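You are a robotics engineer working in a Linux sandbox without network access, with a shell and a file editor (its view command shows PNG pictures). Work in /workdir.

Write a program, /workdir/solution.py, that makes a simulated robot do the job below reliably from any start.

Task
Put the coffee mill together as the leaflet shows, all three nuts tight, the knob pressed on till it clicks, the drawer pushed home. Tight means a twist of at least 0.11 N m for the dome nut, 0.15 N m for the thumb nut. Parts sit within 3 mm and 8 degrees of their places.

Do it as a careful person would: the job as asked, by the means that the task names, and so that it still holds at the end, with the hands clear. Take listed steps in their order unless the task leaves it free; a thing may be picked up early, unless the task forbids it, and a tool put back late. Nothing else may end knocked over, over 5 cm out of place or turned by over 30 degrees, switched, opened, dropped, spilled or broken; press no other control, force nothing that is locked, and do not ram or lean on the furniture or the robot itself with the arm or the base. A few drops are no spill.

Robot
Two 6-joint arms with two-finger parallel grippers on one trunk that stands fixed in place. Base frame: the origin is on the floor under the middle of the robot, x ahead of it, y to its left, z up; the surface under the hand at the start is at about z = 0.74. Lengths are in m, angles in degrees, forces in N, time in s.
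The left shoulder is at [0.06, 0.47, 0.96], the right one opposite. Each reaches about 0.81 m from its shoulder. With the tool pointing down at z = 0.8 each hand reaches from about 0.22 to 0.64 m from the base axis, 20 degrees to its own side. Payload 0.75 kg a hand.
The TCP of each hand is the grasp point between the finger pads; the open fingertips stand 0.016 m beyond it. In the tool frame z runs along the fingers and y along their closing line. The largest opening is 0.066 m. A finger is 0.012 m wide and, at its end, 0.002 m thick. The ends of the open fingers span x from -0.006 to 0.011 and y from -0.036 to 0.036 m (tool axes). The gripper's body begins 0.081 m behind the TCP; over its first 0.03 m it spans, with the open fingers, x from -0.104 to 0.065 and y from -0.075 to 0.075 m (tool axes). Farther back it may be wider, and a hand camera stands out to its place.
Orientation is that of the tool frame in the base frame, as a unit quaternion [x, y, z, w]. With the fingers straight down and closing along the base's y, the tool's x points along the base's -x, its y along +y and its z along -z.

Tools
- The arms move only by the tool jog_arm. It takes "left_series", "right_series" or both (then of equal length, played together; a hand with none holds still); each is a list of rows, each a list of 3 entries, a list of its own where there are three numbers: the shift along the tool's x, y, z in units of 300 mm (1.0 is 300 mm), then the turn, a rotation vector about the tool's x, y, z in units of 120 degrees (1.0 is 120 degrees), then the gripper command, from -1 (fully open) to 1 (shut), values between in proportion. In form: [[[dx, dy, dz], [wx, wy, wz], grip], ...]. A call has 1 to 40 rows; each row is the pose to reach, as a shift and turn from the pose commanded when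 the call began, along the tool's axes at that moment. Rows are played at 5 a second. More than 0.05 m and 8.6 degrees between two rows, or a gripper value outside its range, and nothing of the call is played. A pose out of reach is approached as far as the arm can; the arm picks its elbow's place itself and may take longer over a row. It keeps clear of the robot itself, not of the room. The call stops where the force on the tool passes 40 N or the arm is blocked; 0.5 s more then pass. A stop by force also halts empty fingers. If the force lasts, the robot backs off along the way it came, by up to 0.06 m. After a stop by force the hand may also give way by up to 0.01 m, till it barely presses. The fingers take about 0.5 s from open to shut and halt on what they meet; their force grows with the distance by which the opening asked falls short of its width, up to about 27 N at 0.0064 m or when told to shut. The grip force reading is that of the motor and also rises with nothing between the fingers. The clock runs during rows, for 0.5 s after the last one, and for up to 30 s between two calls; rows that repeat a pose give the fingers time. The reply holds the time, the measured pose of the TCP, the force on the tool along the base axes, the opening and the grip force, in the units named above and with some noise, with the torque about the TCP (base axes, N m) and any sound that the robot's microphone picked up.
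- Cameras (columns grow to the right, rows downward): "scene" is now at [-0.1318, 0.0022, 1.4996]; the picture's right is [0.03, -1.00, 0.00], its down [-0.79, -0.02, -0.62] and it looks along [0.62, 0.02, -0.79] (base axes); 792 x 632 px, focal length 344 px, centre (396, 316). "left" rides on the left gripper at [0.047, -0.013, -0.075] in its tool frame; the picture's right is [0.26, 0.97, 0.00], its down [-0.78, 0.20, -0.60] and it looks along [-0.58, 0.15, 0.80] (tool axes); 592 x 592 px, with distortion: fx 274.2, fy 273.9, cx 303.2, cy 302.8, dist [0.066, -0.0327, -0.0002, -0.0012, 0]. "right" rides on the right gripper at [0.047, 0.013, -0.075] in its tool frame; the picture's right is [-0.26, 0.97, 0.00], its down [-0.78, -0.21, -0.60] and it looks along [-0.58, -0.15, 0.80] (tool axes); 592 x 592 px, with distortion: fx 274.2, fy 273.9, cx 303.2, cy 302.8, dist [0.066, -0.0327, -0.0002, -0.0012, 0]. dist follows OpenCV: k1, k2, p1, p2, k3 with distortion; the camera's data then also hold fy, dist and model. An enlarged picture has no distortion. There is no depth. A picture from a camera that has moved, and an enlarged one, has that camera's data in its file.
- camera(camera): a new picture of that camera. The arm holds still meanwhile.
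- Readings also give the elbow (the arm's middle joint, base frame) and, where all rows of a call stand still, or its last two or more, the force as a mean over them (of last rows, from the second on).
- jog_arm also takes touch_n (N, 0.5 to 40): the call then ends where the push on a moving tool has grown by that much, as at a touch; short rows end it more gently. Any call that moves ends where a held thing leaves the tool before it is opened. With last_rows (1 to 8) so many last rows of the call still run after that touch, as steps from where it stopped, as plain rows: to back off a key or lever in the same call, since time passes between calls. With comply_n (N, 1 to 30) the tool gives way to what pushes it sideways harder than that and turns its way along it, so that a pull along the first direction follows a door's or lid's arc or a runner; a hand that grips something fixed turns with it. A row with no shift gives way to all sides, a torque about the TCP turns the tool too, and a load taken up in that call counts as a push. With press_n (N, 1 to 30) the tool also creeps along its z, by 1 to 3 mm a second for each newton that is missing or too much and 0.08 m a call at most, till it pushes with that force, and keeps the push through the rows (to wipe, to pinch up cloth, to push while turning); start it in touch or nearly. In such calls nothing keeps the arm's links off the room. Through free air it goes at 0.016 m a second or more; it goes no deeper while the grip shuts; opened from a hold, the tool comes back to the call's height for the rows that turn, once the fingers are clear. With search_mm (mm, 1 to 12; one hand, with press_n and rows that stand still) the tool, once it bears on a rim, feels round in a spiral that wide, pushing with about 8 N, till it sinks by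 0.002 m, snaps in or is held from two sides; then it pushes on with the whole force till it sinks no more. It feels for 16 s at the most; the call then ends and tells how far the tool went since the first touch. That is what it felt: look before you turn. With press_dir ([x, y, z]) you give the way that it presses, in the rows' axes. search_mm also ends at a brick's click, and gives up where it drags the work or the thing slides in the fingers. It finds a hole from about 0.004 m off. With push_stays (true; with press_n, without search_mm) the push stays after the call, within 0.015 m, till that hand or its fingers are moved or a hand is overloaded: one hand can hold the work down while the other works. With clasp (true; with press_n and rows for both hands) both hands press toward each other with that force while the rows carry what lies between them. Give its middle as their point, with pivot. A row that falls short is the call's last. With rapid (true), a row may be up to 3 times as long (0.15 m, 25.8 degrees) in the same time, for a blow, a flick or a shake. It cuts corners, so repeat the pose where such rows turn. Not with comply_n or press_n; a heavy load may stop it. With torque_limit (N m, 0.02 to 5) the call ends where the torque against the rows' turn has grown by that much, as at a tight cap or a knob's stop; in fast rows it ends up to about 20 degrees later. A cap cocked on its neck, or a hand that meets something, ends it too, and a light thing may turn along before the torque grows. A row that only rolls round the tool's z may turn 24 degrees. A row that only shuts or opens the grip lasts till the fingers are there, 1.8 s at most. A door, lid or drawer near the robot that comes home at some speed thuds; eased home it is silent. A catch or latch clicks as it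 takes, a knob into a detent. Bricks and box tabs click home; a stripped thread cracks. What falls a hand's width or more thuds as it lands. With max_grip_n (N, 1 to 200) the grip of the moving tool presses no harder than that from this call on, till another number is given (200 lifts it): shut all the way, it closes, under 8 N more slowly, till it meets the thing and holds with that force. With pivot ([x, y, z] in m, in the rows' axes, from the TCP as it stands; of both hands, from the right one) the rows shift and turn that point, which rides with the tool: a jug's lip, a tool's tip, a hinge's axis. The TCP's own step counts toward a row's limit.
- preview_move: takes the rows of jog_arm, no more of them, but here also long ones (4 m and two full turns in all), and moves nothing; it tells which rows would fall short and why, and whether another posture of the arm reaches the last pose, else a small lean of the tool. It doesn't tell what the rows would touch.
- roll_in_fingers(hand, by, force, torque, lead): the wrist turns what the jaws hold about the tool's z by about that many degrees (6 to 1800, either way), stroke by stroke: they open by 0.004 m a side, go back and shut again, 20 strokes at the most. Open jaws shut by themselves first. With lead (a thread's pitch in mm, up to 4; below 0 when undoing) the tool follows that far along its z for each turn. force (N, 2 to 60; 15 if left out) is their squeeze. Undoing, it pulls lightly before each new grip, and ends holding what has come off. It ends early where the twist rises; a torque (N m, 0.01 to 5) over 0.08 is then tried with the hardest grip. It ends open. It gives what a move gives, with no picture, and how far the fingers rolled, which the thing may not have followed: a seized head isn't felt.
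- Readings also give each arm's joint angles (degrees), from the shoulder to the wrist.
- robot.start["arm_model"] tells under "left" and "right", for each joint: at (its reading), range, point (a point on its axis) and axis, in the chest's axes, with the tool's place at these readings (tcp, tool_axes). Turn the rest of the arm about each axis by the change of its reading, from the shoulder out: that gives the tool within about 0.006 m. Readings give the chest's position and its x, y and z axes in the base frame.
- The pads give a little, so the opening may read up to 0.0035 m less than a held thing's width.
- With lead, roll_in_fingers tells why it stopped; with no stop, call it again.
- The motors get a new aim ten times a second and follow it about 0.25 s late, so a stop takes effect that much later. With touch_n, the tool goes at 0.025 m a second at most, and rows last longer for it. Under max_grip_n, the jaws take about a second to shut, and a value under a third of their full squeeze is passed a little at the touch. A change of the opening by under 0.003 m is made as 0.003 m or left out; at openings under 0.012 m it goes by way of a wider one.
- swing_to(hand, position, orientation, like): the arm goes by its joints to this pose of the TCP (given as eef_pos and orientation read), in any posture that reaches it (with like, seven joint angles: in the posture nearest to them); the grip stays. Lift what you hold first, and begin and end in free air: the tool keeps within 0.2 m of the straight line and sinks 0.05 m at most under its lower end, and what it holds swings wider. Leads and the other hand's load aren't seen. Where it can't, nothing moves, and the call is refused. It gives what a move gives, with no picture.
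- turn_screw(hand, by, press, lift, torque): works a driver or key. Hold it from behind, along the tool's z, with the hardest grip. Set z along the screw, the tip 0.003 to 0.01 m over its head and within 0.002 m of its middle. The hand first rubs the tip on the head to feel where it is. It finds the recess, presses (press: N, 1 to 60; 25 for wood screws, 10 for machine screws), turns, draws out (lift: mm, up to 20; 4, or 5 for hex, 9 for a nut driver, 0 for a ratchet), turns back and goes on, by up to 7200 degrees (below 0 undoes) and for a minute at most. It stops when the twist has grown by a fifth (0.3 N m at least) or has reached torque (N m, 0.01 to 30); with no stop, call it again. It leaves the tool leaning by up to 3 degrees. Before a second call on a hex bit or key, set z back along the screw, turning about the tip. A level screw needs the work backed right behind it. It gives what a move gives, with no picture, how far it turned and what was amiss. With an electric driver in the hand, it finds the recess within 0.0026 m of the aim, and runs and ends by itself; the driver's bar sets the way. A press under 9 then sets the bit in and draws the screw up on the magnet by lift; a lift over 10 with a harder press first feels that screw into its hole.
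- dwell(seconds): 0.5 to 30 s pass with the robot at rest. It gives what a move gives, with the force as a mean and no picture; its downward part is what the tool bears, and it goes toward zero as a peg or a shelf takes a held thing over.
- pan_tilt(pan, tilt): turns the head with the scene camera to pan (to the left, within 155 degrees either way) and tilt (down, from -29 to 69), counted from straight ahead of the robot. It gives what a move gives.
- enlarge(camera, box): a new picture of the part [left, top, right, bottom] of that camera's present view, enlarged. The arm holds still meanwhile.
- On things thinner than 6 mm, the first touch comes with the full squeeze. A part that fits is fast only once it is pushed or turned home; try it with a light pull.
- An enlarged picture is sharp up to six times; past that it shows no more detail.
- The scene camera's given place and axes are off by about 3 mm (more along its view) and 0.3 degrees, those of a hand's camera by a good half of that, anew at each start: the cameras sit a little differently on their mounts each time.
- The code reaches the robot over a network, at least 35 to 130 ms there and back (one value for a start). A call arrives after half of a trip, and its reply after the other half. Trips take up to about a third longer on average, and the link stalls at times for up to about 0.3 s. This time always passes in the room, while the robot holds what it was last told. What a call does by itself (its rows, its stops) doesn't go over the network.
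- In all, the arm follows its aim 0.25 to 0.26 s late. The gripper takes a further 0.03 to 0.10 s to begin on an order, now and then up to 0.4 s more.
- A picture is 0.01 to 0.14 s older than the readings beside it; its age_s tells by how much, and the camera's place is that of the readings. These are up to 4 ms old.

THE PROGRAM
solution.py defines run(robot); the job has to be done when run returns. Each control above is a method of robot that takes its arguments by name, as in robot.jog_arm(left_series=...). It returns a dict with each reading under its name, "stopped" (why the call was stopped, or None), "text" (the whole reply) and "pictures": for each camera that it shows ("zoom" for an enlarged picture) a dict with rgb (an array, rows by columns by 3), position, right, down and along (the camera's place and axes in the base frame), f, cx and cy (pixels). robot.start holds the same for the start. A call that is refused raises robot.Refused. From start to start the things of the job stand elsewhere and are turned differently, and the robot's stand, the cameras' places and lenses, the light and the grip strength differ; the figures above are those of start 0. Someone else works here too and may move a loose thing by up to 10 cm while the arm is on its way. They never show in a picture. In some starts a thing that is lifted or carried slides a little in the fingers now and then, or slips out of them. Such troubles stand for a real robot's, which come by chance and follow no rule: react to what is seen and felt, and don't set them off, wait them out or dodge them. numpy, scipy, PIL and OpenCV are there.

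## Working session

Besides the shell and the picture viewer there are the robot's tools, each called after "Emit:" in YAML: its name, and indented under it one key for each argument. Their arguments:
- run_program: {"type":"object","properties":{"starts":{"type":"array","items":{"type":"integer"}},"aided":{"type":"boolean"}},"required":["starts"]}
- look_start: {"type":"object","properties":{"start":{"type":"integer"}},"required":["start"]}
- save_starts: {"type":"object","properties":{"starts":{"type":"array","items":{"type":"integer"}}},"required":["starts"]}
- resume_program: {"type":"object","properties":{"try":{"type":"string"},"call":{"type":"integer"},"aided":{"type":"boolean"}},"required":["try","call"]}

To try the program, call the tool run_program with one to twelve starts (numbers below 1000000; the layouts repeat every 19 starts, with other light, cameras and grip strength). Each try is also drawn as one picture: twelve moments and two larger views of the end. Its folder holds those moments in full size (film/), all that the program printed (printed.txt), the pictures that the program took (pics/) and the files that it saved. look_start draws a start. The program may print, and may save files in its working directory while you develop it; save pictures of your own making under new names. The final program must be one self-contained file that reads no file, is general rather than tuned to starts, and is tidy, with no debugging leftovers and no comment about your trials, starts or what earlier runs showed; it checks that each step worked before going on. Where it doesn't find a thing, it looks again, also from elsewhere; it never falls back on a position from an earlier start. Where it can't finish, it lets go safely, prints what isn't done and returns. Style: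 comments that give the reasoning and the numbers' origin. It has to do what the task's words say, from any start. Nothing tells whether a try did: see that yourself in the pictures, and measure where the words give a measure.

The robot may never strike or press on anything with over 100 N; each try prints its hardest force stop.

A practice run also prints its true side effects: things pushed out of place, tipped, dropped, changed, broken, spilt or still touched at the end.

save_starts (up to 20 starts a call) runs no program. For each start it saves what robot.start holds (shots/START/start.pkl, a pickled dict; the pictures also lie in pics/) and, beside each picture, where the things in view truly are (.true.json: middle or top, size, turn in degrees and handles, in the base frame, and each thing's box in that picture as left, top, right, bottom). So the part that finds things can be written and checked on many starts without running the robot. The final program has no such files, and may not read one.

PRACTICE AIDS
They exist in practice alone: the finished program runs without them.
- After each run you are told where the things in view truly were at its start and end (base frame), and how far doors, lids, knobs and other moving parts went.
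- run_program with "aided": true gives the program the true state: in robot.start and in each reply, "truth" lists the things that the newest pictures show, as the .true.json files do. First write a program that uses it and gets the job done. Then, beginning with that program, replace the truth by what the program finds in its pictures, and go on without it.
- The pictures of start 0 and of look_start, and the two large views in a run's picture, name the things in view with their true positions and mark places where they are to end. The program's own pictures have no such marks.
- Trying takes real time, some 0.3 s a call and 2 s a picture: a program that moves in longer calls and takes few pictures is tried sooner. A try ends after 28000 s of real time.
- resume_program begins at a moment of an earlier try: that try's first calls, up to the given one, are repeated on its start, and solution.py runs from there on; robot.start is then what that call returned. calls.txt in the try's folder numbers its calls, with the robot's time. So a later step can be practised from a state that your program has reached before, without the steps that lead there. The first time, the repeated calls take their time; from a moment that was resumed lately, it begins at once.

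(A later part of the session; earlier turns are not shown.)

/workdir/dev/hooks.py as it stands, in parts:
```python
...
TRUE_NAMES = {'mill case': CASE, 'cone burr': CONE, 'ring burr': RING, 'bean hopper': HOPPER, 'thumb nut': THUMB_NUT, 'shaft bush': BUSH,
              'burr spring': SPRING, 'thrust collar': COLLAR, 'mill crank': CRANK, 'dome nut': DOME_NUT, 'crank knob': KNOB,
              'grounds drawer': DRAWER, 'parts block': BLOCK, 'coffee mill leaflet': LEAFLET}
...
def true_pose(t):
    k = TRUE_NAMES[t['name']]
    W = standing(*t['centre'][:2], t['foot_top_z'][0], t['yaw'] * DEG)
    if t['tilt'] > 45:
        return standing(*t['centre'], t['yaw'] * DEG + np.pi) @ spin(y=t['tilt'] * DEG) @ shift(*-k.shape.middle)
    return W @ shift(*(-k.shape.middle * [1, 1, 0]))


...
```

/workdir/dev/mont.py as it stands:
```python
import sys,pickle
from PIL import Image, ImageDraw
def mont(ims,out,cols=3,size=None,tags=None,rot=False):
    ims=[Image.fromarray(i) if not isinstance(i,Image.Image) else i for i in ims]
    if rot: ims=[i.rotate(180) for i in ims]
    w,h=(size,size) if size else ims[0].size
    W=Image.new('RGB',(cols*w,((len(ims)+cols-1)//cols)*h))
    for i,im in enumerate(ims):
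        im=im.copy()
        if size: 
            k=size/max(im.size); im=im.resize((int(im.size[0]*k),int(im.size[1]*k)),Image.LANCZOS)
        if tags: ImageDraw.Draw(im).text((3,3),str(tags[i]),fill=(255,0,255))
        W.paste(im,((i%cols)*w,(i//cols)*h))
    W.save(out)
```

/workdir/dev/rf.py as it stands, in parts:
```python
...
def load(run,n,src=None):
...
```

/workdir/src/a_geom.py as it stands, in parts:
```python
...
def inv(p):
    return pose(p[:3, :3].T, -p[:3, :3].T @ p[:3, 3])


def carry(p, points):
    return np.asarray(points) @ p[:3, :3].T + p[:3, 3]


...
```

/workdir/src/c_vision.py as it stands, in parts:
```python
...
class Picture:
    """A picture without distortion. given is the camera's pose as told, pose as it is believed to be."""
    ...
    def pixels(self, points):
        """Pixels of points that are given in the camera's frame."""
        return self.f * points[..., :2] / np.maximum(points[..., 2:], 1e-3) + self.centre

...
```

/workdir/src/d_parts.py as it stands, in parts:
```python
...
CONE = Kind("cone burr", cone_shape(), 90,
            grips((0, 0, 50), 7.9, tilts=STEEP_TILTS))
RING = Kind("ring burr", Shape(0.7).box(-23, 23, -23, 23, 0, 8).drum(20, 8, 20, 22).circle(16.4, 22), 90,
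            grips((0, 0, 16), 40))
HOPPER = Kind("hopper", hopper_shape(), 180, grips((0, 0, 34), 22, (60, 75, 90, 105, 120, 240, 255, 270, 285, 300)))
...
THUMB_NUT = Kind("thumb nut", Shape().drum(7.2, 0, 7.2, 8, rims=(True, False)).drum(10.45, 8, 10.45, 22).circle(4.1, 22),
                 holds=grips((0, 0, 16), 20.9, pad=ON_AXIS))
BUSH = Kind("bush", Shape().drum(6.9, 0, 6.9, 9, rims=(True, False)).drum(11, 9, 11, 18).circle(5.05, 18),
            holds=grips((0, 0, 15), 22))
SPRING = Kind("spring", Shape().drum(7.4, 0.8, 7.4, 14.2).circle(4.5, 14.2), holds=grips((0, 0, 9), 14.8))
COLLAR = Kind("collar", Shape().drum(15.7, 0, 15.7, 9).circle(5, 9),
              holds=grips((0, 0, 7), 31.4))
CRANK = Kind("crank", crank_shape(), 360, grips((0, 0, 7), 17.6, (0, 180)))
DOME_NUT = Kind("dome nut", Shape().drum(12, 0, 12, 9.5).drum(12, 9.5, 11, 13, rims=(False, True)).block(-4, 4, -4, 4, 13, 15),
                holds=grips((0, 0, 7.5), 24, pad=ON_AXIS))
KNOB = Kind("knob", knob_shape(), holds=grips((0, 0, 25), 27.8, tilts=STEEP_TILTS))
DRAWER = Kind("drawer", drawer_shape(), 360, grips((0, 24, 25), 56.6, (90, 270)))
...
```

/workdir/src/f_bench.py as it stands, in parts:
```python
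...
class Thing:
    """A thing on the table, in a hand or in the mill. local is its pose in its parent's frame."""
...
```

View /tmp/a.png

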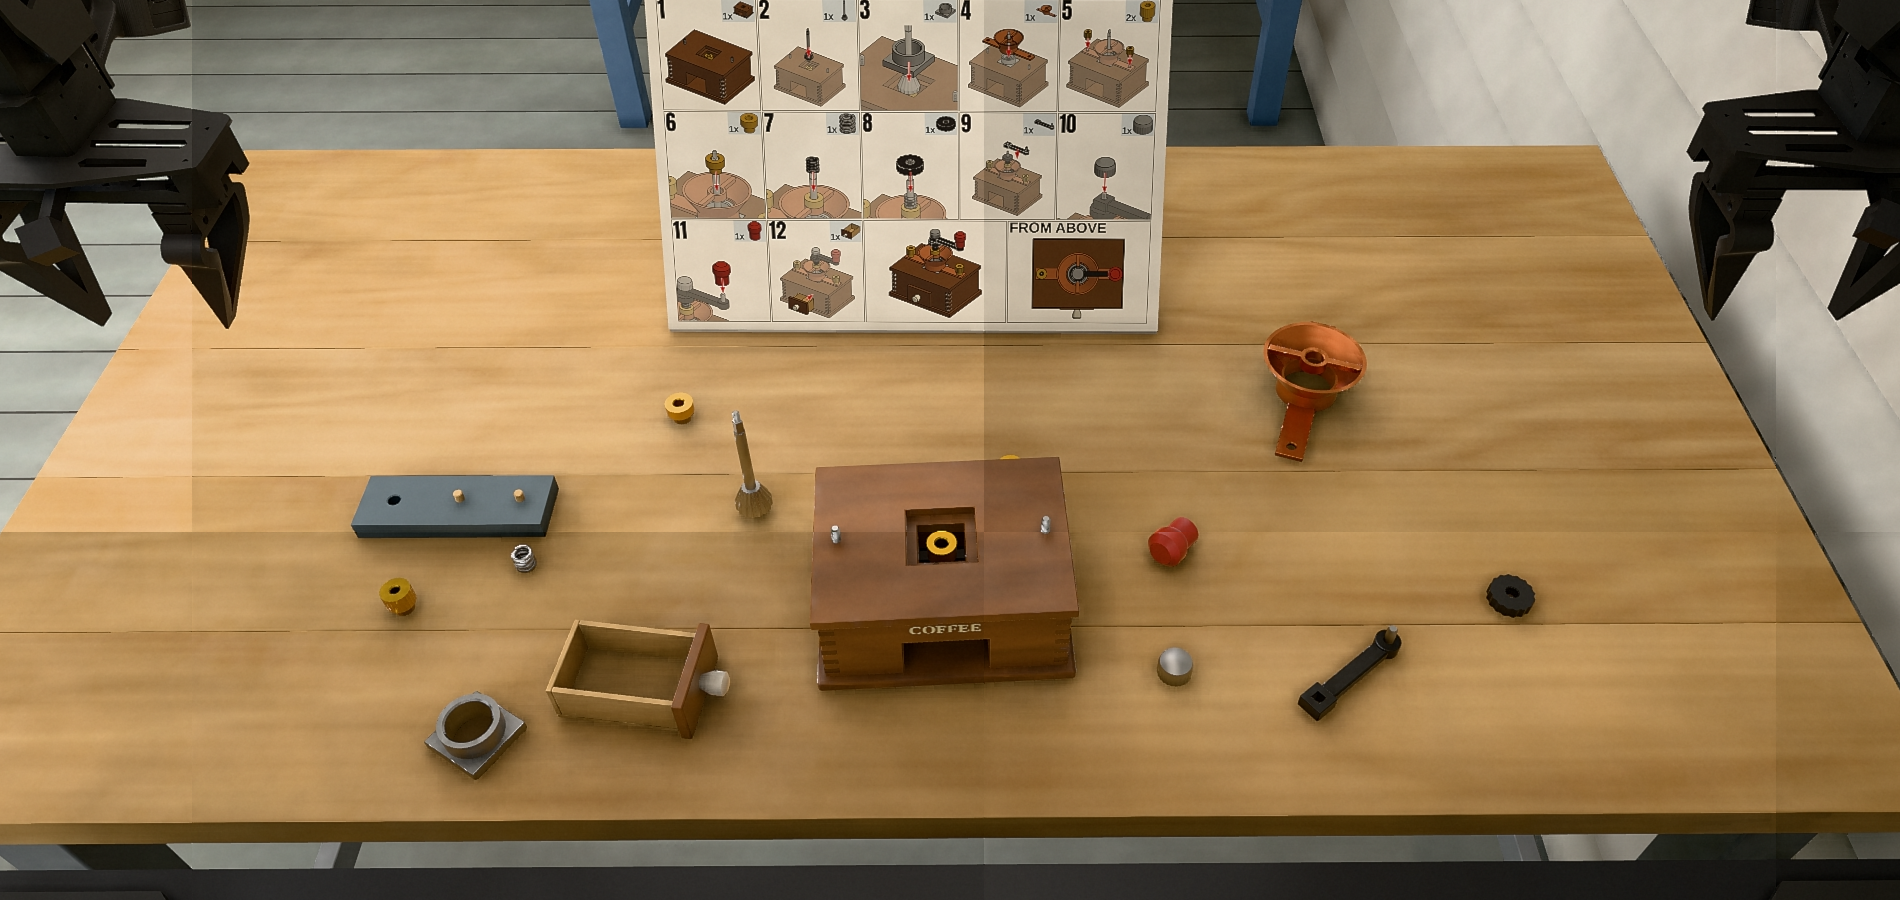

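Emit:
run_program:
  starts: [20,21,22,23,24,25,26,27,28,29,30,31]
  aided: true

```text
start 20: the program ran to its end; ended at 20 s after 19 calls; force stops 0; side effects: none; picture: runs/034_start20/film.png
truly, at the start (base frame, m): mill case middle [0.374, 0.015, 0.786], turned 111.0 degrees; cone burr middle [0.433, 0.292, 0.796], turned -53.0 degrees; ring burr middle [0.575, 0.14, 0.751], turned 68.0 degrees; bean hopper middle [0.397, -0.265, 0.759], turned -110.0 degrees; shaft bush middle [0.503, 0.524, 0.749], turned -99.0 degrees; burr spring middle [0.321, 0.227, 0.748], turned 91.0 degrees; thrust collar middle [0.6, -0.22, 0.744], turned 178.0 degrees; mill crank middle [0.562, 0.029, 0.752], turned 112.0 degrees; grounds drawer middle [0.558, -0.081, 0.76], turned 72.0 degrees; thumb nut middle [0.504, 0.264, 0.751], turned -94.0 degrees; thumb nut middle [0.645, -0.183, 0.751], turned 68.0 degrees; dome nut middle [0.521, -0.275, 0.748], turned 28.0 degrees; crank knob middle [0.582, -0.418, 0.753], turned 148.0 degrees
truly, at the end (base frame, m): mill case middle [0.374, 0.015, 0.786], turned 111.0 degrees; cone burr middle [0.433, 0.292, 0.796], turned -53.0 degrees; ring burr middle [0.575, 0.14, 0.751], turned 68.0 degrees; bean hopper middle [0.397, -0.265, 0.759], turned -110.0 degrees; shaft bush middle [0.503, 0.524, 0.749], turned -99.0 degrees; burr spring middle [0.321, 0.227, 0.748], turned 91.0 degrees; thrust collar middle [0.6, -0.22, 0.744], turned 178.0 degrees; mill crank middle [0.562, 0.029, 0.752], turned 112.0 degrees; grounds drawer middle [0.558, -0.081, 0.76], turned 72.0 degrees; thumb nut middle [0.504, 0.264, 0.751], turned -94.0 degrees; thumb nut middle [0.645, -0.183, 0.751], turned 68.0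 degrees; dome nut middle [0.521, -0.275, 0.748], turned 28.0 degrees; crank knob middle [0.582, -0.418, 0.753], turned 148.0 degrees; parts block middle [0.5, 0.39, 0.752], turned -90.0 degrees; coffee mill leaflet middle [0.758, 0.14, 0.873], turned -88.0 degrees
['case', 'cone burr', 'ring burr', 'hopper', 'bush', 'spring', 'collar', 'crank', 'drawer', 'thumb nut', 'thumb nut', 'dome nut', 'knob', 'parts block']
[  7 230] [727 457] 387.9
[  0 185] (632, 792, 3) 1551.5 1584.0 524.0 8.9
[198 185] (632, 792, 3) 1551.5 792.0 524.0 8.9
[396 185] (632, 792, 3) 1551.5 0.0 524.0 8.9
[594 185] (632, 792, 3) 1551.5 -792.0 524.0 8.9
[  0 343] (632, 792, 3) 1551.5 1584.0 -108.0 8.9
[198 343] (632, 792, 3) 1551.5 792.0 -108.0 8.9
[396 343] (632, 792, 3) 1551.5 0.0 -108.0 8.9
[594 343] (632, 792, 3) 1551.5 -792.0 -108.0 8.9
left (array([472.9,  53.1, 996.1]), np.float64(10.000000000000028))
right (array([444.9, -45. , 984.3]), np.float64(20.0))

start 21: the program ran to its end; ended at 20 s after 19 calls; force stops 0; side effects: none; picture: runs/034_start21/film.png
truly, at the start (base frame, m): mill case middle [0.476, 0.104, 0.786], turned 176.0 degrees; cone burr middle [0.322, 0.41, 0.796], turned -38.0 degrees; ring burr middle [0.354, 0.294, 0.751], turned 177.0 degrees; bean hopper middle [0.486, -0.097, 0.759], turned -128.0 degrees; shaft bush middle [0.429, 0.287, 0.749], turned 62.0 degrees; burr spring middle [0.518, 0.536, 0.748], turned -86.0 degrees; thrust collar middle [0.325, -0.024, 0.744], turned -98.0 degrees; mill crank middle [0.353, -0.105, 0.752], turned 95.0 degrees; grounds drawer middle [0.528, 0.291, 0.76], turned -117.0 degrees; thumb nut middle [0.309, 0.145, 0.751], turned 129.0 degrees; thumb nut middle [0.635, -0.141, 0.751],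 turned 122.0 degrees; dome nut middle [0.427, -0.228, 0.748], turned -169.0 degrees; crank knob middle [0.319, -0.308, 0.753], turned 131.0 degrees
truly, at the end (base frame, m): mill case middle [0.476, 0.104, 0.786], turned 176.0 degrees; cone burr middle [0.322, 0.41, 0.796], turned -38.0 degrees; ring burr middle [0.354, 0.294, 0.751], turned 177.0 degrees; bean hopper middle [0.486, -0.097, 0.759], turned -128.0 degrees; shaft bush middle [0.429, 0.287, 0.749], turned 62.0 degrees; burr spring middle [0.518, 0.536, 0.748], turned -86.0 degrees; thrust collar middle [0.325, -0.024, 0.744], turned -98.0 degrees; mill crank middle [0.353, -0.105, 0.752], turned 95.0 degrees; grounds drawer middle [0.528, 0.291, 0.76], turned -117.0 degrees; thumb nut middle [0.309, 0.145, 0.751], turned 129.0 degrees; thumb nut middle [0.635, -0.141, 0.751], turned 122.0 degrees; dome nut middle [0.427, -0.228, 0.748], turned -169.0 degrees; crank knob middle [0.319, -0.308, 0.753], turned 131.0 degrees; parts block middle [0.5, 0.44, 0.752], turned -90.0 degrees; coffee mill leaflet middle [0.77, 0.164, 0.873], turned -79.0 degrees
['case', 'cone burr', 'ring burr', 'hopper', 'bush', 'spring', 'collar', 'crank', 'drawer', 'thumb nut', 'thumb nut', 'dome nut', 'knob', 'parts block']
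[ 42 237] [699 444] 353.9
[  0 182] (632, 792, 3) 1415.4 1584.0 536.0 9.4
[198 182] (632, 792, 3) 1415.4 792.0 536.0 9.4
[396 182] (632, 792, 3) 1415.4 0.0 536.0 9.4
[594 182] (632, 792, 3) 1415.4 -792.0 536.0 9.4
[  0 340] (632, 792, 3) 1415.4 1584.0 -96.0 9.4
[198 340] (632, 792, 3) 1415.4 792.0 -96.0 9.4
[396 340] (632, 792, 3) 1415.4 0.0 -96.0 9.4
[594 340] (632, 792, 3) 1415.4 -792.0 -96.0 9.4
left (array([529.4, 175.2, 984.3]), np.float64(20.0))
right (array([492.2,   4.4, 939.2]), np.float64(40.0))

start 22: the program ran to its end; ended at 21 s after 17 calls; force stops 0; side effects: none; picture: runs/034_start22/film.png
truly, at the start (base frame, m): mill case middle [0.511, 0.061, 0.786], turned 36.0 degrees; cone burr middle [0.476, 0.489, 0.796], turned 144.0 degrees; ring burr middle [0.296, 0.106, 0.751], turned 173.0 degrees; bean hopper middle [0.513, -0.174, 0.759], turned -65.0 degrees; shaft bush middle [0.44, 0.299, 0.749], turned 14.0 degrees; burr spring middle [0.455, 0.354, 0.748], turned 177.0 degrees; thrust collar middle [0.324, -0.4, 0.744], turned 82.0 degrees; mill crank middle [0.332, -0.275, 0.752], turned -12.0 degrees; grounds drawer middle [0.392, 0.47, 0.76], turned -1.0 degrees; thumb nut middle [0.438, 0.244, 0.751], turned 76.0 degrees; thumb nut middle [0.414, -0.304, 0.751], turned 33.0 degrees; dome nut middle [0.452, -0.354, 0.748], turned 97.0 degrees; crank knob middle [0.313, -0.018, 0.753], turned 138.0 degrees; parts block middle [0.5, 0.39, 0.752], turned -90.0 degrees
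truly, at the end (base frame, m): mill case middle [0.511, 0.061, 0.786], turned 36.0 degrees; cone burr middle [0.476, 0.489, 0.796], turned 144.0 degrees; ring burr middle [0.296, 0.106, 0.751], turned 173.0 degrees; bean hopper middle [0.513, -0.174, 0.759], turned -65.0 degrees; shaft bush middle [0.44, 0.299, 0.749], turned 14.0 degrees; burr spring middle [0.455, 0.354, 0.748], turned 177.0 degrees; thrust collar middle [0.324, -0.4, 0.744], turned 82.0 degrees; mill crank middle [0.332, -0.275, 0.752], turned -12.0 degrees; grounds drawer middle [0.392, 0.47, 0.76], turned -1.0 degrees; thumb nut middle [0.438, 0.244, 0.751], turned 76.0 degrees; thumb nut middle [0.414, -0.304, 0.751], turned 33.0 degrees; dome nut middle [0.452, -0.354, 0.748], turned 97.0 degrees; crank knob middle [0.313, -0.018, 0.753], turned 138.0 degrees; coffee mill leaflet middle [0.791, 0.09, 0.873], turned -76.0 degrees; parts block middle [0.5, 0.39, 0.752], turned -90.0 degrees
['case', 'cone burr', 'ring burr', 'hopper', 'bush', 'spring', 'collar', 'crank', 'drawer', 'thumb nut', 'thumb nut', 'dome nut', 'knob', 'parts block']
[ 88 248] [659 428] 307.4
[ 76 180] (632, 792, 3) 1229.7 1280.0 544.0 9.3
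[274 180] (632, 792, 3) 1229.7 488.0 544.0 9.3
[472 180] (632, 792, 3) 1229.7 -304.0 544.0 9.3
[ 76 338] (632, 792, 3) 1229.7 1280.0 -88.0 9.3
[274 338] (632, 792, 3) 1229.7 488.0 -88.0 9.3
[472 338] (632, 792, 3) 1229.7 -304.0 -88.0 9.3
left (array([567.5, 125.3, 984.3]), np.float64(20.0))
right (array([546.3, -13.7, 965.2]), np.float64(30.0))

start 23: the program ran to its end; ended at 21 s after 17 calls; force stops 0; side effects: none; picture: runs/034_start23/film.png
truly, at the start (base frame, m): mill case middle [0.25, -0.143, 0.786], turned 85.0 degrees; ring burr middle [0.379, 0.056, 0.751], turned 27.0 degrees; bean hopper middle [0.443, -0.131, 0.759], turned -118.0 degrees; shaft bush middle [0.499, 0.303, 0.749], turned -16.0 degrees; burr spring middle [0.226, 0.419, 0.748], turned 64.0 degrees; thrust collar middle [0.35, -0.368, 0.744], turned 122.0 degrees; mill crank middle [0.485, 0.053, 0.752], turned -111.0 degrees; grounds drawer middle [0.356, 0.162, 0.76], turned -118.0 degrees; thumb nut middle [0.483, 0.144, 0.751], turned 135.0 degrees; thumb nut middle [0.261, 0.166, 0.751], turned 140.0 degrees; dome nut middle [0.415, -0.274, 0.748], turned -42.0 degrees; crank knob middle [0.331, -0.46, 0.753], turned -166.0 degrees; coffee mill leaflet middle [0.647, 0.038, 0.873], turned -87.0 degrees
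truly, at the end (base frame, m): mill case middle [0.25, -0.143, 0.786], turned 85.0 degrees; cone burr middle [0.477, 0.414, 0.796], turned -175.0 degrees; ring burr middle [0.379, 0.056, 0.751], turned 27.0 degrees; bean hopper middle [0.443, -0.131, 0.759], turned -118.0 degrees; shaft bush middle [0.499, 0.303, 0.749], turned -16.0 degrees; burr spring middle [0.226, 0.419, 0.748], turned 64.0 degrees; thrust collar middle [0.35, -0.368, 0.744], turned 122.0 degrees; mill crank middle [0.485, 0.053, 0.752], turned -111.0 degrees; grounds drawer middle [0.356, 0.162, 0.76], turned -118.0 degrees; thumb nut middle [0.483, 0.144, 0.751], turned 135.0 degrees; thumb nut middle [0.261, 0.166, 0.751], turned 140.0 degrees; dome nut middle [0.415, -0.274, 0.748], turned -42.0 degrees; crank knob middle [0.331, -0.46, 0.753], turned -166.0 degrees; parts block middle [0.4, 0.39, 0.752], turned -90.0 degrees; coffee mill leaflet middle [0.647, 0.038, 0.873], turned -87.0 degrees
['case', 'ring burr', 'hopper', 'bush', 'spring', 'collar', 'crank', 'drawer', 'thumb nut', 'thumb nut', 'dome nut', 'knob', 'leaflet', 'cone burr', 'parts block']
[ 92 248] [655 426] 303.2
[ 76 179] (632, 792, 3) 1212.9 1280.0 548.0 8.7
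[274 179] (632, 792, 3) 1212.9 488.0 548.0 8.7
[472 179] (632, 792, 3) 1212.9 -304.0 548.0 8.7
[ 76 337] (632, 792, 3) 1212.9 1280.0 -84.0 8.7
[274 337] (632, 792, 3) 1212.9 488.0 -84.0 8.7
[472 337] (632, 792, 3) 1212.9 -304.0 -84.0 8.7
left (array([316.6, -69.4, 965.2]), np.float64(30.0))
right (array([ 339. , -217.1,  996.1]), np.float64(10.000000000000028))

start 24: the program ran to its end; ended at 21 s after 19 calls; force stops 0; side effects: none; picture: runs/034_start24/film.png
truly, at the start (base frame, m): mill case middle [0.498, 0.101, 0.786], turned 90.0 degrees; cone burr middle [0.291, 0.321, 0.749], turned -91.0 degrees; ring burr middle [0.366, 0.174, 0.751], turned -164.0 degrees; bean hopper middle [0.484, -0.135, 0.759], turned 68.0 degrees; shaft bush middle [0.53, 0.449, 0.749], turned 167.0 degrees; burr spring middle [0.278, 0.376, 0.748], turned -59.0 degrees; thrust collar middle [0.45, -0.276, 0.744], turned 43.0 degrees; mill crank middle [0.304, -0.159, 0.752], turned 116.0 degrees; grounds drawer middle [0.38, 0.479, 0.76], turned 90.0 degrees; thumb nut middle [0.368, -0.036, 0.751], turned -21.0 degrees; thumb nut middle [0.264, 0.068, 0.751], turned 132.0 degrees; dome nut middle [0.336, -0.279, 0.748], turned -152.0 degrees; crank knob middle [0.316, 0.066, 0.753], turned -102.0 degrees; parts block middle [0.394, 0.33, 0.752], turned -80.0 degrees; coffee mill leaflet middle [0.699, 0.063, 0.873], turned -88.0 degrees
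truly, at the end (base frame, m): mill case middle [0.498, 0.101, 0.786], turned 90.0 degrees; cone burr middle [0.291, 0.321, 0.749], turned -91.0 degrees; ring burr middle [0.366, 0.174, 0.751], turned -164.0 degrees; bean hopper middle [0.484, -0.135, 0.759], turned 68.0 degrees; shaft bush middle [0.53, 0.449, 0.749], turned 167.0 degrees; burr spring middle [0.278, 0.376, 0.748], turned -59.0 degrees; thrust collar middle [0.45, -0.276, 0.744], turned 43.0 degrees; mill crank middle [0.304, -0.159, 0.752], turned 116.0 degrees; grounds drawer middle [0.38, 0.479, 0.76], turned 90.0 degrees; thumb nut middle [0.368, -0.036, 0.751], turned -21.0 degrees; thumb nut middle [0.264, 0.068, 0.751], turned 132.0 degrees; dome nut middle [0.336, -0.279, 0.748], turned -152.0 degrees; crank knob middle [0.316, 0.066, 0.753], turned -102.0 degrees; coffee mill leaflet middle [0.699, 0.063, 0.873], turned -88.0 degrees; parts block middle [0.394, 0.33, 0.752], turned -80.0 degrees
['case', 'cone burr', 'ring burr', 'hopper', 'bush', 'spring', 'collar', 'crank', 'drawer', 'thumb nut', 'thumb nut', 'dome nut', 'knob', 'parts block', 'leaflet']
[  0 227] [736 459] 397.3
[  0 185] (632, 792, 3) 1589.3 1584.0 524.0 9.2
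[198 185] (632, 792, 3) 1589.3 792.0 524.0 9.2
[396 185] (632, 792, 3) 1589.3 0.0 524.0 9.2
[594 185] (632, 792, 3) 1589.3 -792.0 524.0 9.2
[  0 343] (632, 792, 3) 1589.3 1584.0 -108.0 9.2
[198 343] (632, 792, 3) 1589.3 792.0 -108.0 9.2
[396 343] (632, 792, 3) 1589.3 0.0 -108.0 9.2
[594 343] (632, 792, 3) 1589.3 -792.0 -108.0 9.2
left (array([551.1, 170. , 984.3]), np.float64(20.0))
right (array([511.6,   2.7, 939.2]), np.float64(40.0))

start 25: the program ran to its end; ended at 20 s after 19 calls; force stops 0; side effects: none; picture: runs/034_start25/film.png
truly, at the start (base frame, m): mill case middle [0.449, 0.098, 0.786], turned -3.0 degrees; cone burr middle [0.425, 0.573, 0.796], turned 66.0 degrees; ring burr middle [0.664, 0.425, 0.751], turned 76.0 degrees; bean hopper middle [0.563, -0.067, 0.759], turned 0.0 degrees; shaft bush middle [0.354, 0.397, 0.749], turned 147.0 degrees; burr spring middle [0.425, 0.291, 0.748], turned -160.0 degrees; thrust collar middle [0.342, -0.022, 0.744], turned -12.0 degrees; mill crank middle [0.497, -0.275, 0.752], turned 69.0 degrees; grounds drawer middle [0.521, 0.252, 0.76], turned 24.0 degrees; thumb nut middle [0.371, 0.241, 0.751], turned 146.0 degrees; thumb nut middle [0.557, -0.16, 0.751], turned -37.0 degrees; dome nut middle [0.504, -0.196, 0.748], turned -145.0 degrees; crank knob middle [0.409, -0.281, 0.753], turned -146.0 degrees; parts block middle [0.55, 0.44, 0.752], turned -90.0 degrees
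truly, at the end (base frame, m): mill case middle [0.449, 0.098, 0.786], turned -3.0 degrees; cone burr middle [0.425, 0.573, 0.796], turned 66.0 degrees; ring burr middle [0.664, 0.425, 0.751], turned 76.0 degrees; bean hopper middle [0.563, -0.067, 0.759], turned 0.0 degrees; shaft bush middle [0.354, 0.397, 0.749], turned 147.0 degrees; burr spring middle [0.425, 0.291, 0.748], turned -160.0 degrees; thrust collar middle [0.342, -0.022, 0.744], turned -12.0 degrees; mill crank middle [0.497, -0.275, 0.752], turned 69.0 degrees; grounds drawer middle [0.521, 0.252, 0.76], turned 24.0 degrees; thumb nut middle [0.371, 0.241, 0.751], turned 146.0 degrees; thumb nut middle [0.557, -0.16, 0.751], turned -37.0 degrees; dome nut middle [0.504, -0.196, 0.748], turned -145.0 degrees; crank knob middle [0.409, -0.281, 0.753], turned -146.0 degrees; parts block middle [0.55, 0.44, 0.752], turned -90.0 degrees; coffee mill leaflet middle [0.793, 0.153, 0.873], turned -90.0 degrees
['case', 'cone burr', 'ring burr', 'hopper', 'bush', 'spring', 'collar', 'crank', 'drawer', 'thumb nut', 'thumb nut', 'dome nut', 'knob', 'parts block']
[ 24 232] [714 450] 371.9
[  0 183] (632, 792, 3) 1487.7 1584.0 532.0 8.9
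[198 183] (632, 792, 3) 1487.7 792.0 532.0 8.9
[396 183] (632, 792, 3) 1487.7 0.0 532.0 8.9
[594 183] (632, 792, 3) 1487.7 -792.0 532.0 8.9
[  0 341] (632, 792, 3) 1487.7 1584.0 -100.0 8.9
[198 341] (632, 792, 3) 1487.7 792.0 -100.0 8.9
[396 341] (632, 792, 3) 1487.7 0.0 -100.0 8.9
[594 341] (632, 792, 3) 1487.7 -792.0 -100.0 8.9
left (array([540.3, 146.9, 996.1]), np.float64(10.000000000000028))
right (array([492.2,  23.9, 965.2]), np.float64(30.0))

start 26: the program ran to its end; ended at 21 s after 19 calls; force stops 0; side effects: none; picture: runs/034_start26/film.png
truly, at the start (base frame, m): mill case middle [0.454, 0.121, 0.786], turned 82.0 degrees; cone burr middle [0.55, 0.282, 0.796], turned 103.0 degrees; ring burr middle [0.319, 0.145, 0.751], turned 41.0 degrees; bean hopper middle [0.463, -0.198, 0.759], turned -4.0 degrees; shaft bush middle [0.532, 0.409, 0.749], turned 149.0 degrees; burr spring middle [0.534, 0.478, 0.748], turned -67.0 degrees; thrust collar middle [0.333, -0.103, 0.744], turned -149.0 degrees; mill crank middle [0.406, -0.336, 0.752], turned 141.0 degrees; grounds drawer middle [0.448, 0.287, 0.76], turned -95.0 degrees; thumb nut middle [0.321, 0.056, 0.751], turned 74.0 degrees; thumb nut middle [0.325, 0.259, 0.751], turned -63.0 degrees; dome nut middle [0.53, -0.288, 0.748], turned -45.0 degrees; crank knob middle [0.507, -0.054, 0.753], turned 54.0 degrees
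truly, at the end (base frame, m): mill case middle [0.454, 0.121, 0.786], turned 82.0 degrees; cone burr middle [0.55, 0.282, 0.796], turned 103.0 degrees; ring burr middle [0.319, 0.145, 0.751], turned 41.0 degrees; bean hopper middle [0.463, -0.198, 0.759], turned -4.0 degrees; shaft bush middle [0.532, 0.409, 0.749], turned 149.0 degrees; burr spring middle [0.534, 0.478, 0.748], turned -67.0 degrees; thrust collar middle [0.333, -0.103, 0.744], turned -149.0 degrees; mill crank middle [0.406, -0.336, 0.752], turned 141.0 degrees; grounds drawer middle [0.448, 0.287, 0.76], turned -95.0 degrees; thumb nut middle [0.321, 0.056, 0.751], turned 74.0 degrees; thumb nut middle [0.325, 0.259, 0.751], turned -63.0 degrees; dome nut middle [0.53, -0.288, 0.748], turned -45.0 degrees; crank knob middle [0.507, -0.054, 0.753], turned 54.0 degrees; coffee mill leaflet middle [0.727, 0.094, 0.873], turned -78.0 degrees; parts block middle [0.45, 0.44, 0.752], turned -90.0 degrees
['case', 'cone burr', 'ring burr', 'hopper', 'bush', 'spring', 'collar', 'crank', 'drawer', 'thumb nut', 'thumb nut', 'dome nut', 'knob', 'parts block']
[ 35 236] [703 447] 359.7
[  0 183] (632, 792, 3) 1439.0 1584.0 532.0 9.5
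[198 183] (632, 792, 3) 1439.0 792.0 532.0 9.5
[396 183] (632, 792, 3) 1439.0 0.0 532.0 9.5
[594 183] (632, 792, 3) 1439.0 -792.0 532.0 9.5
[  0 341] (632, 792, 3) 1439.0 1584.0 -100.0 9.5
[198 341] (632, 792, 3) 1439.0 792.0 -100.0 9.5
[396 341] (632, 792, 3) 1439.0 0.0 -100.0 9.5
[594 341] (632, 792, 3) 1439.0 -792.0 -100.0 9.5
left (array([543.4, 173.1, 996.1]), np.float64(10.000000000000028))
right (array([474.2,  21.6, 939.2]), np.float64(40.0))

start 27: the program ran to its end; ended at 20 s after 19 calls; force stops 0; side effects: none; picture: runs/034_start27/film.png
truly, at the start (base frame, m): mill case middle [0.427, 0.036, 0.786], turned -2.0 degrees; cone burr middle [0.426, 0.439, 0.796], turned -79.0 degrees; ring burr middle [0.329, 0.289, 0.751], turned -37.0 degrees; bean hopper middle [0.535, -0.197, 0.759], turned 170.0 degrees; shaft bush middle [0.555, 0.45, 0.749], turned -99.0 degrees; thrust collar middle [0.331, -0.296, 0.744], turned -112.0 degrees; mill crank middle [0.323, -0.089, 0.752], turned 25.0 degrees; grounds drawer middle [0.507, 0.214, 0.76], turned 117.0 degrees; thumb nut middle [0.368, 0.413, 0.751], turned -153.0 degrees; thumb nut middle [0.404, -0.184, 0.751], turned -144.0 degrees; dome nut middle [0.328, -0.415, 0.748], turned -48.0 degrees; crank knob middle [0.5, -0.427, 0.753], turned -70.0 degrees
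truly, at the end (base frame, m): mill case middle [0.427, 0.036, 0.786], turned -2.0 degrees; cone burr middle [0.426, 0.439, 0.796], turned -79.0 degrees; ring burr middle [0.329, 0.289, 0.751], turned -37.0 degrees; bean hopper middle [0.535, -0.197, 0.759], turned 170.0 degrees; shaft bush middle [0.555, 0.45, 0.749], turned -99.0 degrees; thrust collar middle [0.331, -0.296, 0.744], turned -112.0 degrees; mill crank middle [0.323, -0.089, 0.752], turned 25.0 degrees; grounds drawer middle [0.507, 0.214, 0.76], turned 117.0 degrees; thumb nut middle [0.368, 0.413, 0.751], turned -153.0 degrees; thumb nut middle [0.404, -0.184, 0.751], turned -144.0 degrees; dome nut middle [0.328, -0.415, 0.748], turned -48.0 degrees; crank knob middle [0.5, -0.427, 0.753], turned -70.0 degrees; coffee mill leaflet middle [0.771, 0.021, 0.873], turned -82.0 degrees; parts block middle [0.5, 0.39, 0.752], turned -90.0 degrees
['case', 'cone burr', 'ring burr', 'hopper', 'bush', 'collar', 'crank', 'drawer', 'thumb nut', 'thumb nut', 'dome nut', 'knob', 'parts block']
[ 39 237] [701 446] 356.1
[  0 183] (632, 792, 3) 1424.4 1584.0 532.0 8.9
[198 183] (632, 792, 3) 1424.4 792.0 532.0 8.9
[396 183] (632, 792, 3) 1424.4 0.0 532.0 8.9
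[594 183] (632, 792, 3) 1424.4 -792.0 532.0 8.9
[  0 341] (632, 792, 3) 1424.4 1584.0 -100.0 8.9
[198 341] (632, 792, 3) 1424.4 792.0 -100.0 8.9
[396 341] (632, 792, 3) 1424.4 0.0 -100.0 8.9
[594 341] (632, 792, 3) 1424.4 -792.0 -100.0 8.9
left (array([489.7, 104.1, 984.3]), np.float64(20.0))
right (array([495.7, -17.6, 984.3]), np.float64(20.0))

start 28: the program ran to its end; ended at 20 s after 19 calls; force stops 0; side effects: none; picture: runs/034_start28/film.png
truly, at the start (base frame, m): mill case middle [0.455, 0.068, 0.786], turned -176.0 degrees; cone burr middle [0.567, 0.355, 0.796], turned 76.0 degrees; ring burr middle [0.536, 0.268, 0.751], turned -13.0 degrees; bean hopper middle [0.521, -0.166, 0.759], turned -92.0 degrees; shaft bush middle [0.577, 0.193, 0.749], turned 136.0 degrees; burr spring middle [0.302, 0.098, 0.748], turned 52.0 degrees; thrust collar middle [0.424, -0.317, 0.744], turned 48.0 degrees; mill crank middle [0.36, -0.213, 0.752], turned 41.0 degrees; grounds drawer middle [0.412, 0.225, 0.76], turned 92.0 degrees; thumb nut middle [0.346, 0.293, 0.751], turned -2.0 degrees; thumb nut middle [0.447, -0.421, 0.751], turned 161.0 degrees; dome nut middle [0.425, -0.119, 0.748], turned -50.0 degrees; crank knob middle [0.602, -0.169, 0.753], turned -115.0 degrees; parts block middle [0.5, 0.39, 0.752], turned -90.0 degrees
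truly, at the end (base frame, m): mill case middle [0.455, 0.068, 0.786], turned -176.0 degrees; cone burr middle [0.567, 0.355, 0.796], turned 76.0 degrees; ring burr middle [0.536, 0.268, 0.751], turned -13.0 degrees; bean hopper middle [0.521, -0.166, 0.759], turned -92.0 degrees; shaft bush middle [0.577, 0.193, 0.749], turned 136.0 degrees; burr spring middle [0.302, 0.098, 0.748], turned 52.0 degrees; thrust collar middle [0.424, -0.317, 0.744], turned 48.0 degrees; mill crank middle [0.36, -0.213, 0.752], turned 41.0 degrees; grounds drawer middle [0.412, 0.225, 0.76], turned 92.0 degrees; thumb nut middle [0.346, 0.293, 0.751], turned -2.0 degrees; thumb nut middle [0.447, -0.421, 0.751], turned 161.0 degrees; dome nut middle [0.425, -0.119, 0.748], turned -50.0 degrees; crank knob middle [0.602, -0.169, 0.753], turned -115.0 degrees; coffee mill leaflet middle [0.772, 0.024, 0.873], turned -84.0 degrees; parts block middle [0.5, 0.39, 0.752], turned -90.0 degrees
['case', 'cone burr', 'ring burr', 'hopper', 'bush', 'spring', 'collar', 'crank', 'drawer', 'thumb nut', 'thumb nut', 'dome nut', 'knob', 'parts block']
[ 44 237] [696 443] 351.2
[  0 182] (632, 792, 3) 1404.7 1584.0 536.0 8.6
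[198 182] (632, 792, 3) 1404.7 792.0 536.0 8.6
[396 182] (632, 792, 3) 1404.7 0.0 536.0 8.6
[594 182] (632, 792, 3) 1404.7 -792.0 536.0 8.6
[  0 340] (632, 792, 3) 1404.7 1584.0 -96.0 8.6
[198 340] (632, 792, 3) 1404.7 792.0 -96.0 8.6
[396 340] (632, 792, 3) 1404.7 0.0 -96.0 8.6
[594 340] (632, 792, 3) 1404.7 -792.0 -96.0 8.6
left (array([513.1, 137.6, 984.3]), np.float64(20.0))
right (array([495.5,  -9.4, 965.2]), np.float64(30.0))

start 29: the program ran to its end; ended at 21 s after 19 calls; force stops 0; side effects: none; picture: runs/034_start29/film.png
truly, at the start (base frame, m): mill case middle [0.485, 0.075, 0.786], turned -150.0 degrees; cone burr middle [0.32, 0.232, 0.796], turned -180.0 degrees; ring burr middle [0.699, 0.407, 0.751], turned -103.0 degrees; bean hopper middle [0.579, -0.15, 0.759], turned -106.0 degrees; shaft bush middle [0.376, 0.317, 0.749], turned -21.0 degrees; burr spring middle [0.351, 0.418, 0.748], turned -25.0 degrees; thrust collar middle [0.297, -0.36, 0.744], turned 127.0 degrees; mill crank middle [0.438, -0.211, 0.752], turned 82.0 degrees; grounds drawer middle [0.579, 0.278, 0.76], turned -176.0 degrees; thumb nut middle [0.474, 0.285, 0.751], turned 78.0 degrees; thumb nut middle [0.374, -0.201, 0.751], turned -97.0 degrees; dome nut middle [0.407, -0.391, 0.748], turned 132.0 degrees; crank knob middle [0.357, -0.271, 0.753], turned 96.0 degrees; parts block middle [0.5, 0.39, 0.752], turned -90.0 degrees
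truly, at the end (base frame, m): mill case middle [0.485, 0.075, 0.786], turned -150.0 degrees; cone burr middle [0.32, 0.232, 0.796], turned -180.0 degrees; ring burr middle [0.699, 0.407, 0.751], turned -103.0 degrees; bean hopper middle [0.579, -0.15, 0.759], turned -106.0 degrees; shaft bush middle [0.376, 0.317, 0.749], turned -21.0 degrees; burr spring middle [0.351, 0.418, 0.748], turned -25.0 degrees; thrust collar middle [0.297, -0.36, 0.744], turned 127.0 degrees; mill crank middle [0.438, -0.211, 0.752], turned 82.0 degrees; grounds drawer middle [0.579, 0.278, 0.76], turned -176.0 degrees; thumb nut middle [0.474, 0.285, 0.751], turned 78.0 degrees; thumb nut middle [0.374, -0.201, 0.751], turned -97.0 degrees; dome nut middle [0.407, -0.391, 0.748], turned 132.0 degrees; crank knob middle [0.357, -0.271, 0.753], turned 96.0 degrees; coffee mill leaflet middle [0.786, 0.004, 0.873], turned -88.0 degrees; parts block middle [0.5, 0.39, 0.752], turned -90.0 degrees
['case', 'cone burr', 'ring burr', 'hopper', 'bush', 'spring', 'collar', 'crank', 'drawer', 'thumb nut', 'thumb nut', 'dome nut', 'knob', 'parts block']
[ 69 243] [674 434] 326.0
[  0 180] (632, 792, 3) 1303.9 1584.0 544.0 9.0
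[198 180] (632, 792, 3) 1303.9 792.0 544.0 9.0
[396 180] (632, 792, 3) 1303.9 0.0 544.0 9.0
[594 180] (632, 792, 3) 1303.9 -792.0 544.0 9.0
[  0 338] (632, 792, 3) 1303.9 1584.0 -88.0 9.0
[198 338] (632, 792, 3) 1303.9 792.0 -88.0 9.0
[396 338] (632, 792, 3) 1303.9 0.0 -88.0 9.0
[594 338] (632, 792, 3) 1303.9 -792.0 -88.0 9.0
left (array([541.2, 142.8, 984.3]), np.float64(20.0))
right (array([523.5,   0.2, 965.2]), np.float64(30.0))

start 30: the program ran to its end; ended at 21 s after 19 calls; force stops 0; side effects: none; picture: runs/034_start30/film.png
truly, at the start (base frame, m): mill case middle [0.517, 0.079, 0.786], turned 87.0 degrees; cone burr middle [0.345, 0.311, 0.796], turned 96.0 degrees; ring burr middle [0.377, 0.442, 0.751], turned 38.0 degrees; bean hopper middle [0.625, -0.29, 0.759], turned 42.0 degrees; shaft bush middle [0.559, 0.284, 0.749], turned -45.0 degrees; thrust collar middle [0.486, -0.3, 0.744], turned 161.0 degrees; mill crank middle [0.428, -0.186, 0.752], turned -117.0 degrees; grounds drawer middle [0.442, 0.302, 0.76], turned -139.0 degrees; thumb nut middle [0.63, 0.189, 0.751], turned 68.0 degrees; thumb nut middle [0.385, 0.056, 0.751], turned 146.0 degrees; dome nut middle [0.339, -0.039, 0.748], turned 13.0 degrees; crank knob middle [0.346, -0.332, 0.753], turned 111.0 degrees
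truly, at the end (base frame, m): mill case middle [0.517, 0.079, 0.786], turned 87.0 degrees; cone burr middle [0.345, 0.311, 0.796], turned 96.0 degrees; ring burr middle [0.377, 0.442, 0.751], turned 38.0 degrees; bean hopper middle [0.625, -0.29, 0.759], turned 42.0 degrees; shaft bush middle [0.559, 0.284, 0.749], turned -45.0 degrees; burr spring middle [0.523, 0.537, 0.748], turned -179.0 degrees; thrust collar middle [0.486, -0.3, 0.744], turned 161.0 degrees; mill crank middle [0.428, -0.186, 0.752], turned -117.0 degrees; grounds drawer middle [0.442, 0.302, 0.76], turned -139.0 degrees; thumb nut middle [0.63, 0.189, 0.751], turned 68.0 degrees; thumb nut middle [0.385, 0.056, 0.751], turned 146.0 degrees; dome nut middle [0.339, -0.039, 0.748], turned 13.0 degrees; crank knob middle [0.346, -0.332, 0.753], turned 111.0 degrees; coffee mill leaflet middle [0.772, 0.117, 0.873], turned -95.0 degrees; parts block middle [0.55, 0.44, 0.752], turned -90.0 degrees
['case', 'cone burr', 'ring burr', 'hopper', 'bush', 'collar', 'crank', 'drawer', 'thumb nut', 'thumb nut', 'dome nut', 'knob', 'spring', 'parts block']
[ 72 244] [672 433] 323.3
[  0 180] (632, 792, 3) 1293.3 1584.0 544.0 9.4
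[198 180] (632, 792, 3) 1293.3 792.0 544.0 9.4
[396 180] (632, 792, 3) 1293.3 0.0 544.0 9.4
[594 180] (632, 792, 3) 1293.3 -792.0 544.0 9.4
[  0 338] (632, 792, 3) 1293.3 1584.0 -88.0 9.4
[198 338] (632, 792, 3) 1293.3 792.0 -88.0 9.4
[396 338] (632, 792, 3) 1293.3 0.0 -88.0 9.4
[594 338] (632, 792, 3) 1293.3 -792.0 -88.0 9.4
left (array([571.7, 144.5, 984.3]), np.float64(20.0))
right (array([526.5, -19.4, 939.2]), np.float64(40.0))

start 31: the program ran to its end; ended at 20 s after 17 calls; force stops 0; side effects: none; picture: runs/034_start31/film.png
truly, at the start (base frame, m): mill case middle [0.499, 0.018, 0.786], turned 169.0 degrees; cone burr middle [0.502, 0.226, 0.796], turned 68.0 degrees; ring burr middle [0.62, 0.345, 0.751], turned -69.0 degrees; bean hopper middle [0.568, -0.177, 0.759], turned 79.0 degrees; shaft bush middle [0.385, 0.138, 0.749], turned 101.0 degrees; burr spring middle [0.585, 0.134, 0.748], turned -111.0 degrees; thrust collar middle [0.417, -0.267, 0.744], turned -96.0 degrees; mill crank middle [0.388, -0.365, 0.752], turned 175.0 degrees; grounds drawer middle [0.393, 0.258, 0.76], turned 112.0 degrees; thumb nut middle [0.395, 0.366, 0.751], turned 80.0 degrees; thumb nut middle [0.289, 0.077, 0.751], turned 62.0 degrees; dome nut middle [0.434, -0.196, 0.748], turned 63.0 degrees; crank knob middle [0.341, -0.012, 0.753], turned -109.0 degrees; parts block middle [0.5, 0.39, 0.752], turned -90.0 degrees
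truly, at the end (base frame, m): mill case middle [0.499, 0.018, 0.786], turned 169.0 degrees; cone burr middle [0.502, 0.226, 0.796], turned 68.0 degrees; ring burr middle [0.62, 0.345, 0.751], turned -69.0 degrees; bean hopper middle [0.568, -0.177, 0.759], turned 79.0 degrees; shaft bush middle [0.385, 0.138, 0.749], turned 101.0 degrees; burr spring middle [0.585, 0.134, 0.748], turned -111.0 degrees; thrust collar middle [0.417, -0.267, 0.744], turned -96.0 degrees; mill crank middle [0.388, -0.365, 0.752], turned 175.0 degrees; grounds drawer middle [0.393, 0.258, 0.76], turned 112.0 degrees; thumb nut middle [0.395, 0.366, 0.751], turned 80.0 degrees; thumb nut middle [0.289, 0.077, 0.751], turned 62.0 degrees; dome nut middle [0.434, -0.196, 0.748], turned 63.0 degrees; crank knob middle [0.341, -0.012, 0.753], turned -109.0 degrees; coffee mill leaflet middle [0.791, 0.083, 0.873], turned -84.0 degrees; parts block middle [0.5, 0.39, 0.752], turned -90.0 degrees
['case', 'cone burr', 'ring burr', 'hopper', 'bush', 'spring', 'collar', 'crank', 'drawer', 'thumb nut', 'thumb nut', 'dome nut', 'knob', 'parts block']
[ 94 249] [654 426] 301.6
[ 77 179] (632, 792, 3) 1206.5 1276.0 548.0 9.1
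[275 179] (632, 792, 3) 1206.5 484.0 548.0 9.1
[473 179] (632, 792, 3) 1206.5 -308.0 548.0 9.1
[ 77 337] (632, 792, 3) 1206.5 1276.0 -84.0 9.1
[275 337] (632, 792, 3) 1206.5 484.0 -84.0 9.1
[473 337] (632, 792, 3) 1206.5 -308.0 -84.0 9.1
left (array([527.3, 103.9, 965.2]), np.float64(30.0))
right (array([531.4, -61.4, 965.2]), np.float64(30.0))
```

```bash
cd /workdir; cat > dev/sv.py <<'E'
"""offline survey data"""
import sys,json,glob,os
sys.path.insert(0,'/workdir/dev')
from rf import *
RUNS=sorted(glob.glob('/workdir/runs/03[34]_start*'))
def data(path):
    d=json.load(open(path)); d['rgb']=np.array(Image.open(path[:-5]+'.png').convert('RGB')); return d
def truths(run):
    n=int(run.split('start')[1])%19; T={}
    for f in glob.glob(f'/workdir/shots/{n}/pics/*.true.json')+glob.glob(run+'/pics/*.true.json'):
        for t in json.load(open(f))['things']:
            if t['name'] in TRUE_NAMES and t['centre'][0]<1: T[(t['name'],*t['centre'])]=t
    return [Thing(TRUE_NAMES[t['name']],true_pose(t)) for t in T.values()]
def mosaic(run):
    whole=data(sorted(glob.glob(run+'/pics/*scene.json'))[1]); tiles=[data(f) for f in sorted(glob.glob(run+'/pics/*zoom.json'))]
    out=[]
    for t in tiles:
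        x,y=int(round(whole['cx']-t['cx']/4)),int(round(whole['cy']-t['cy']/4))
        small=cv2.resize(t['rgb'],None,fx=.25,fy=.25,interpolation=cv2.INTER_AREA).astype(float); ref=whole['rgb'][y:y+158,x:x+198]
        gain=np.median(((ref+1.)/(small+1)).reshape(-1,3)[small.mean(2).ravel()>=np.median(small.mean(2))],0)
        out.append(np.clip(t['rgb']*gain,0,255).astype(np.uint8))
    n=len(out)//2
    return Picture({**tiles[0],'rgb':np.vstack([np.hstack(out[:n]),np.hstack(out[n:])])})
E
python - <<'E'
exec(open('/workdir/dev/sv.py').read())
ims=[]
order=[CONE,RING,BUSH,THUMB_NUT,SPRING,COLLAR,DOME_NUT,KNOB,CRANK,DRAWER,HOPPER]
for run in RUNS:
    p=mosaic(run); T=truths(run)
    for k in order:
        t=[t for t in T if t.kind is k]
        if not t: ims.append(np.zeros((100,100,3),np.uint8)); continue
        px=p.pixels(carry(inv(p.pose),t[0].corners)); c=(px.min(0)+px.max(0))/2; r=np.ptp(px,axis=0).max()/2+16
        ims.append(cv2.getRectSubPix(p.rgb,(int(2*r),int(2*r)),tuple(map(float,c))))
mont(ims,'/tmp/a.png',11,size=140)
Image.fromarray(mosaic(RUNS[4]).rgb).resize((1584,843)).save('/tmp/b.png')
E
```

```text
(no output)
```

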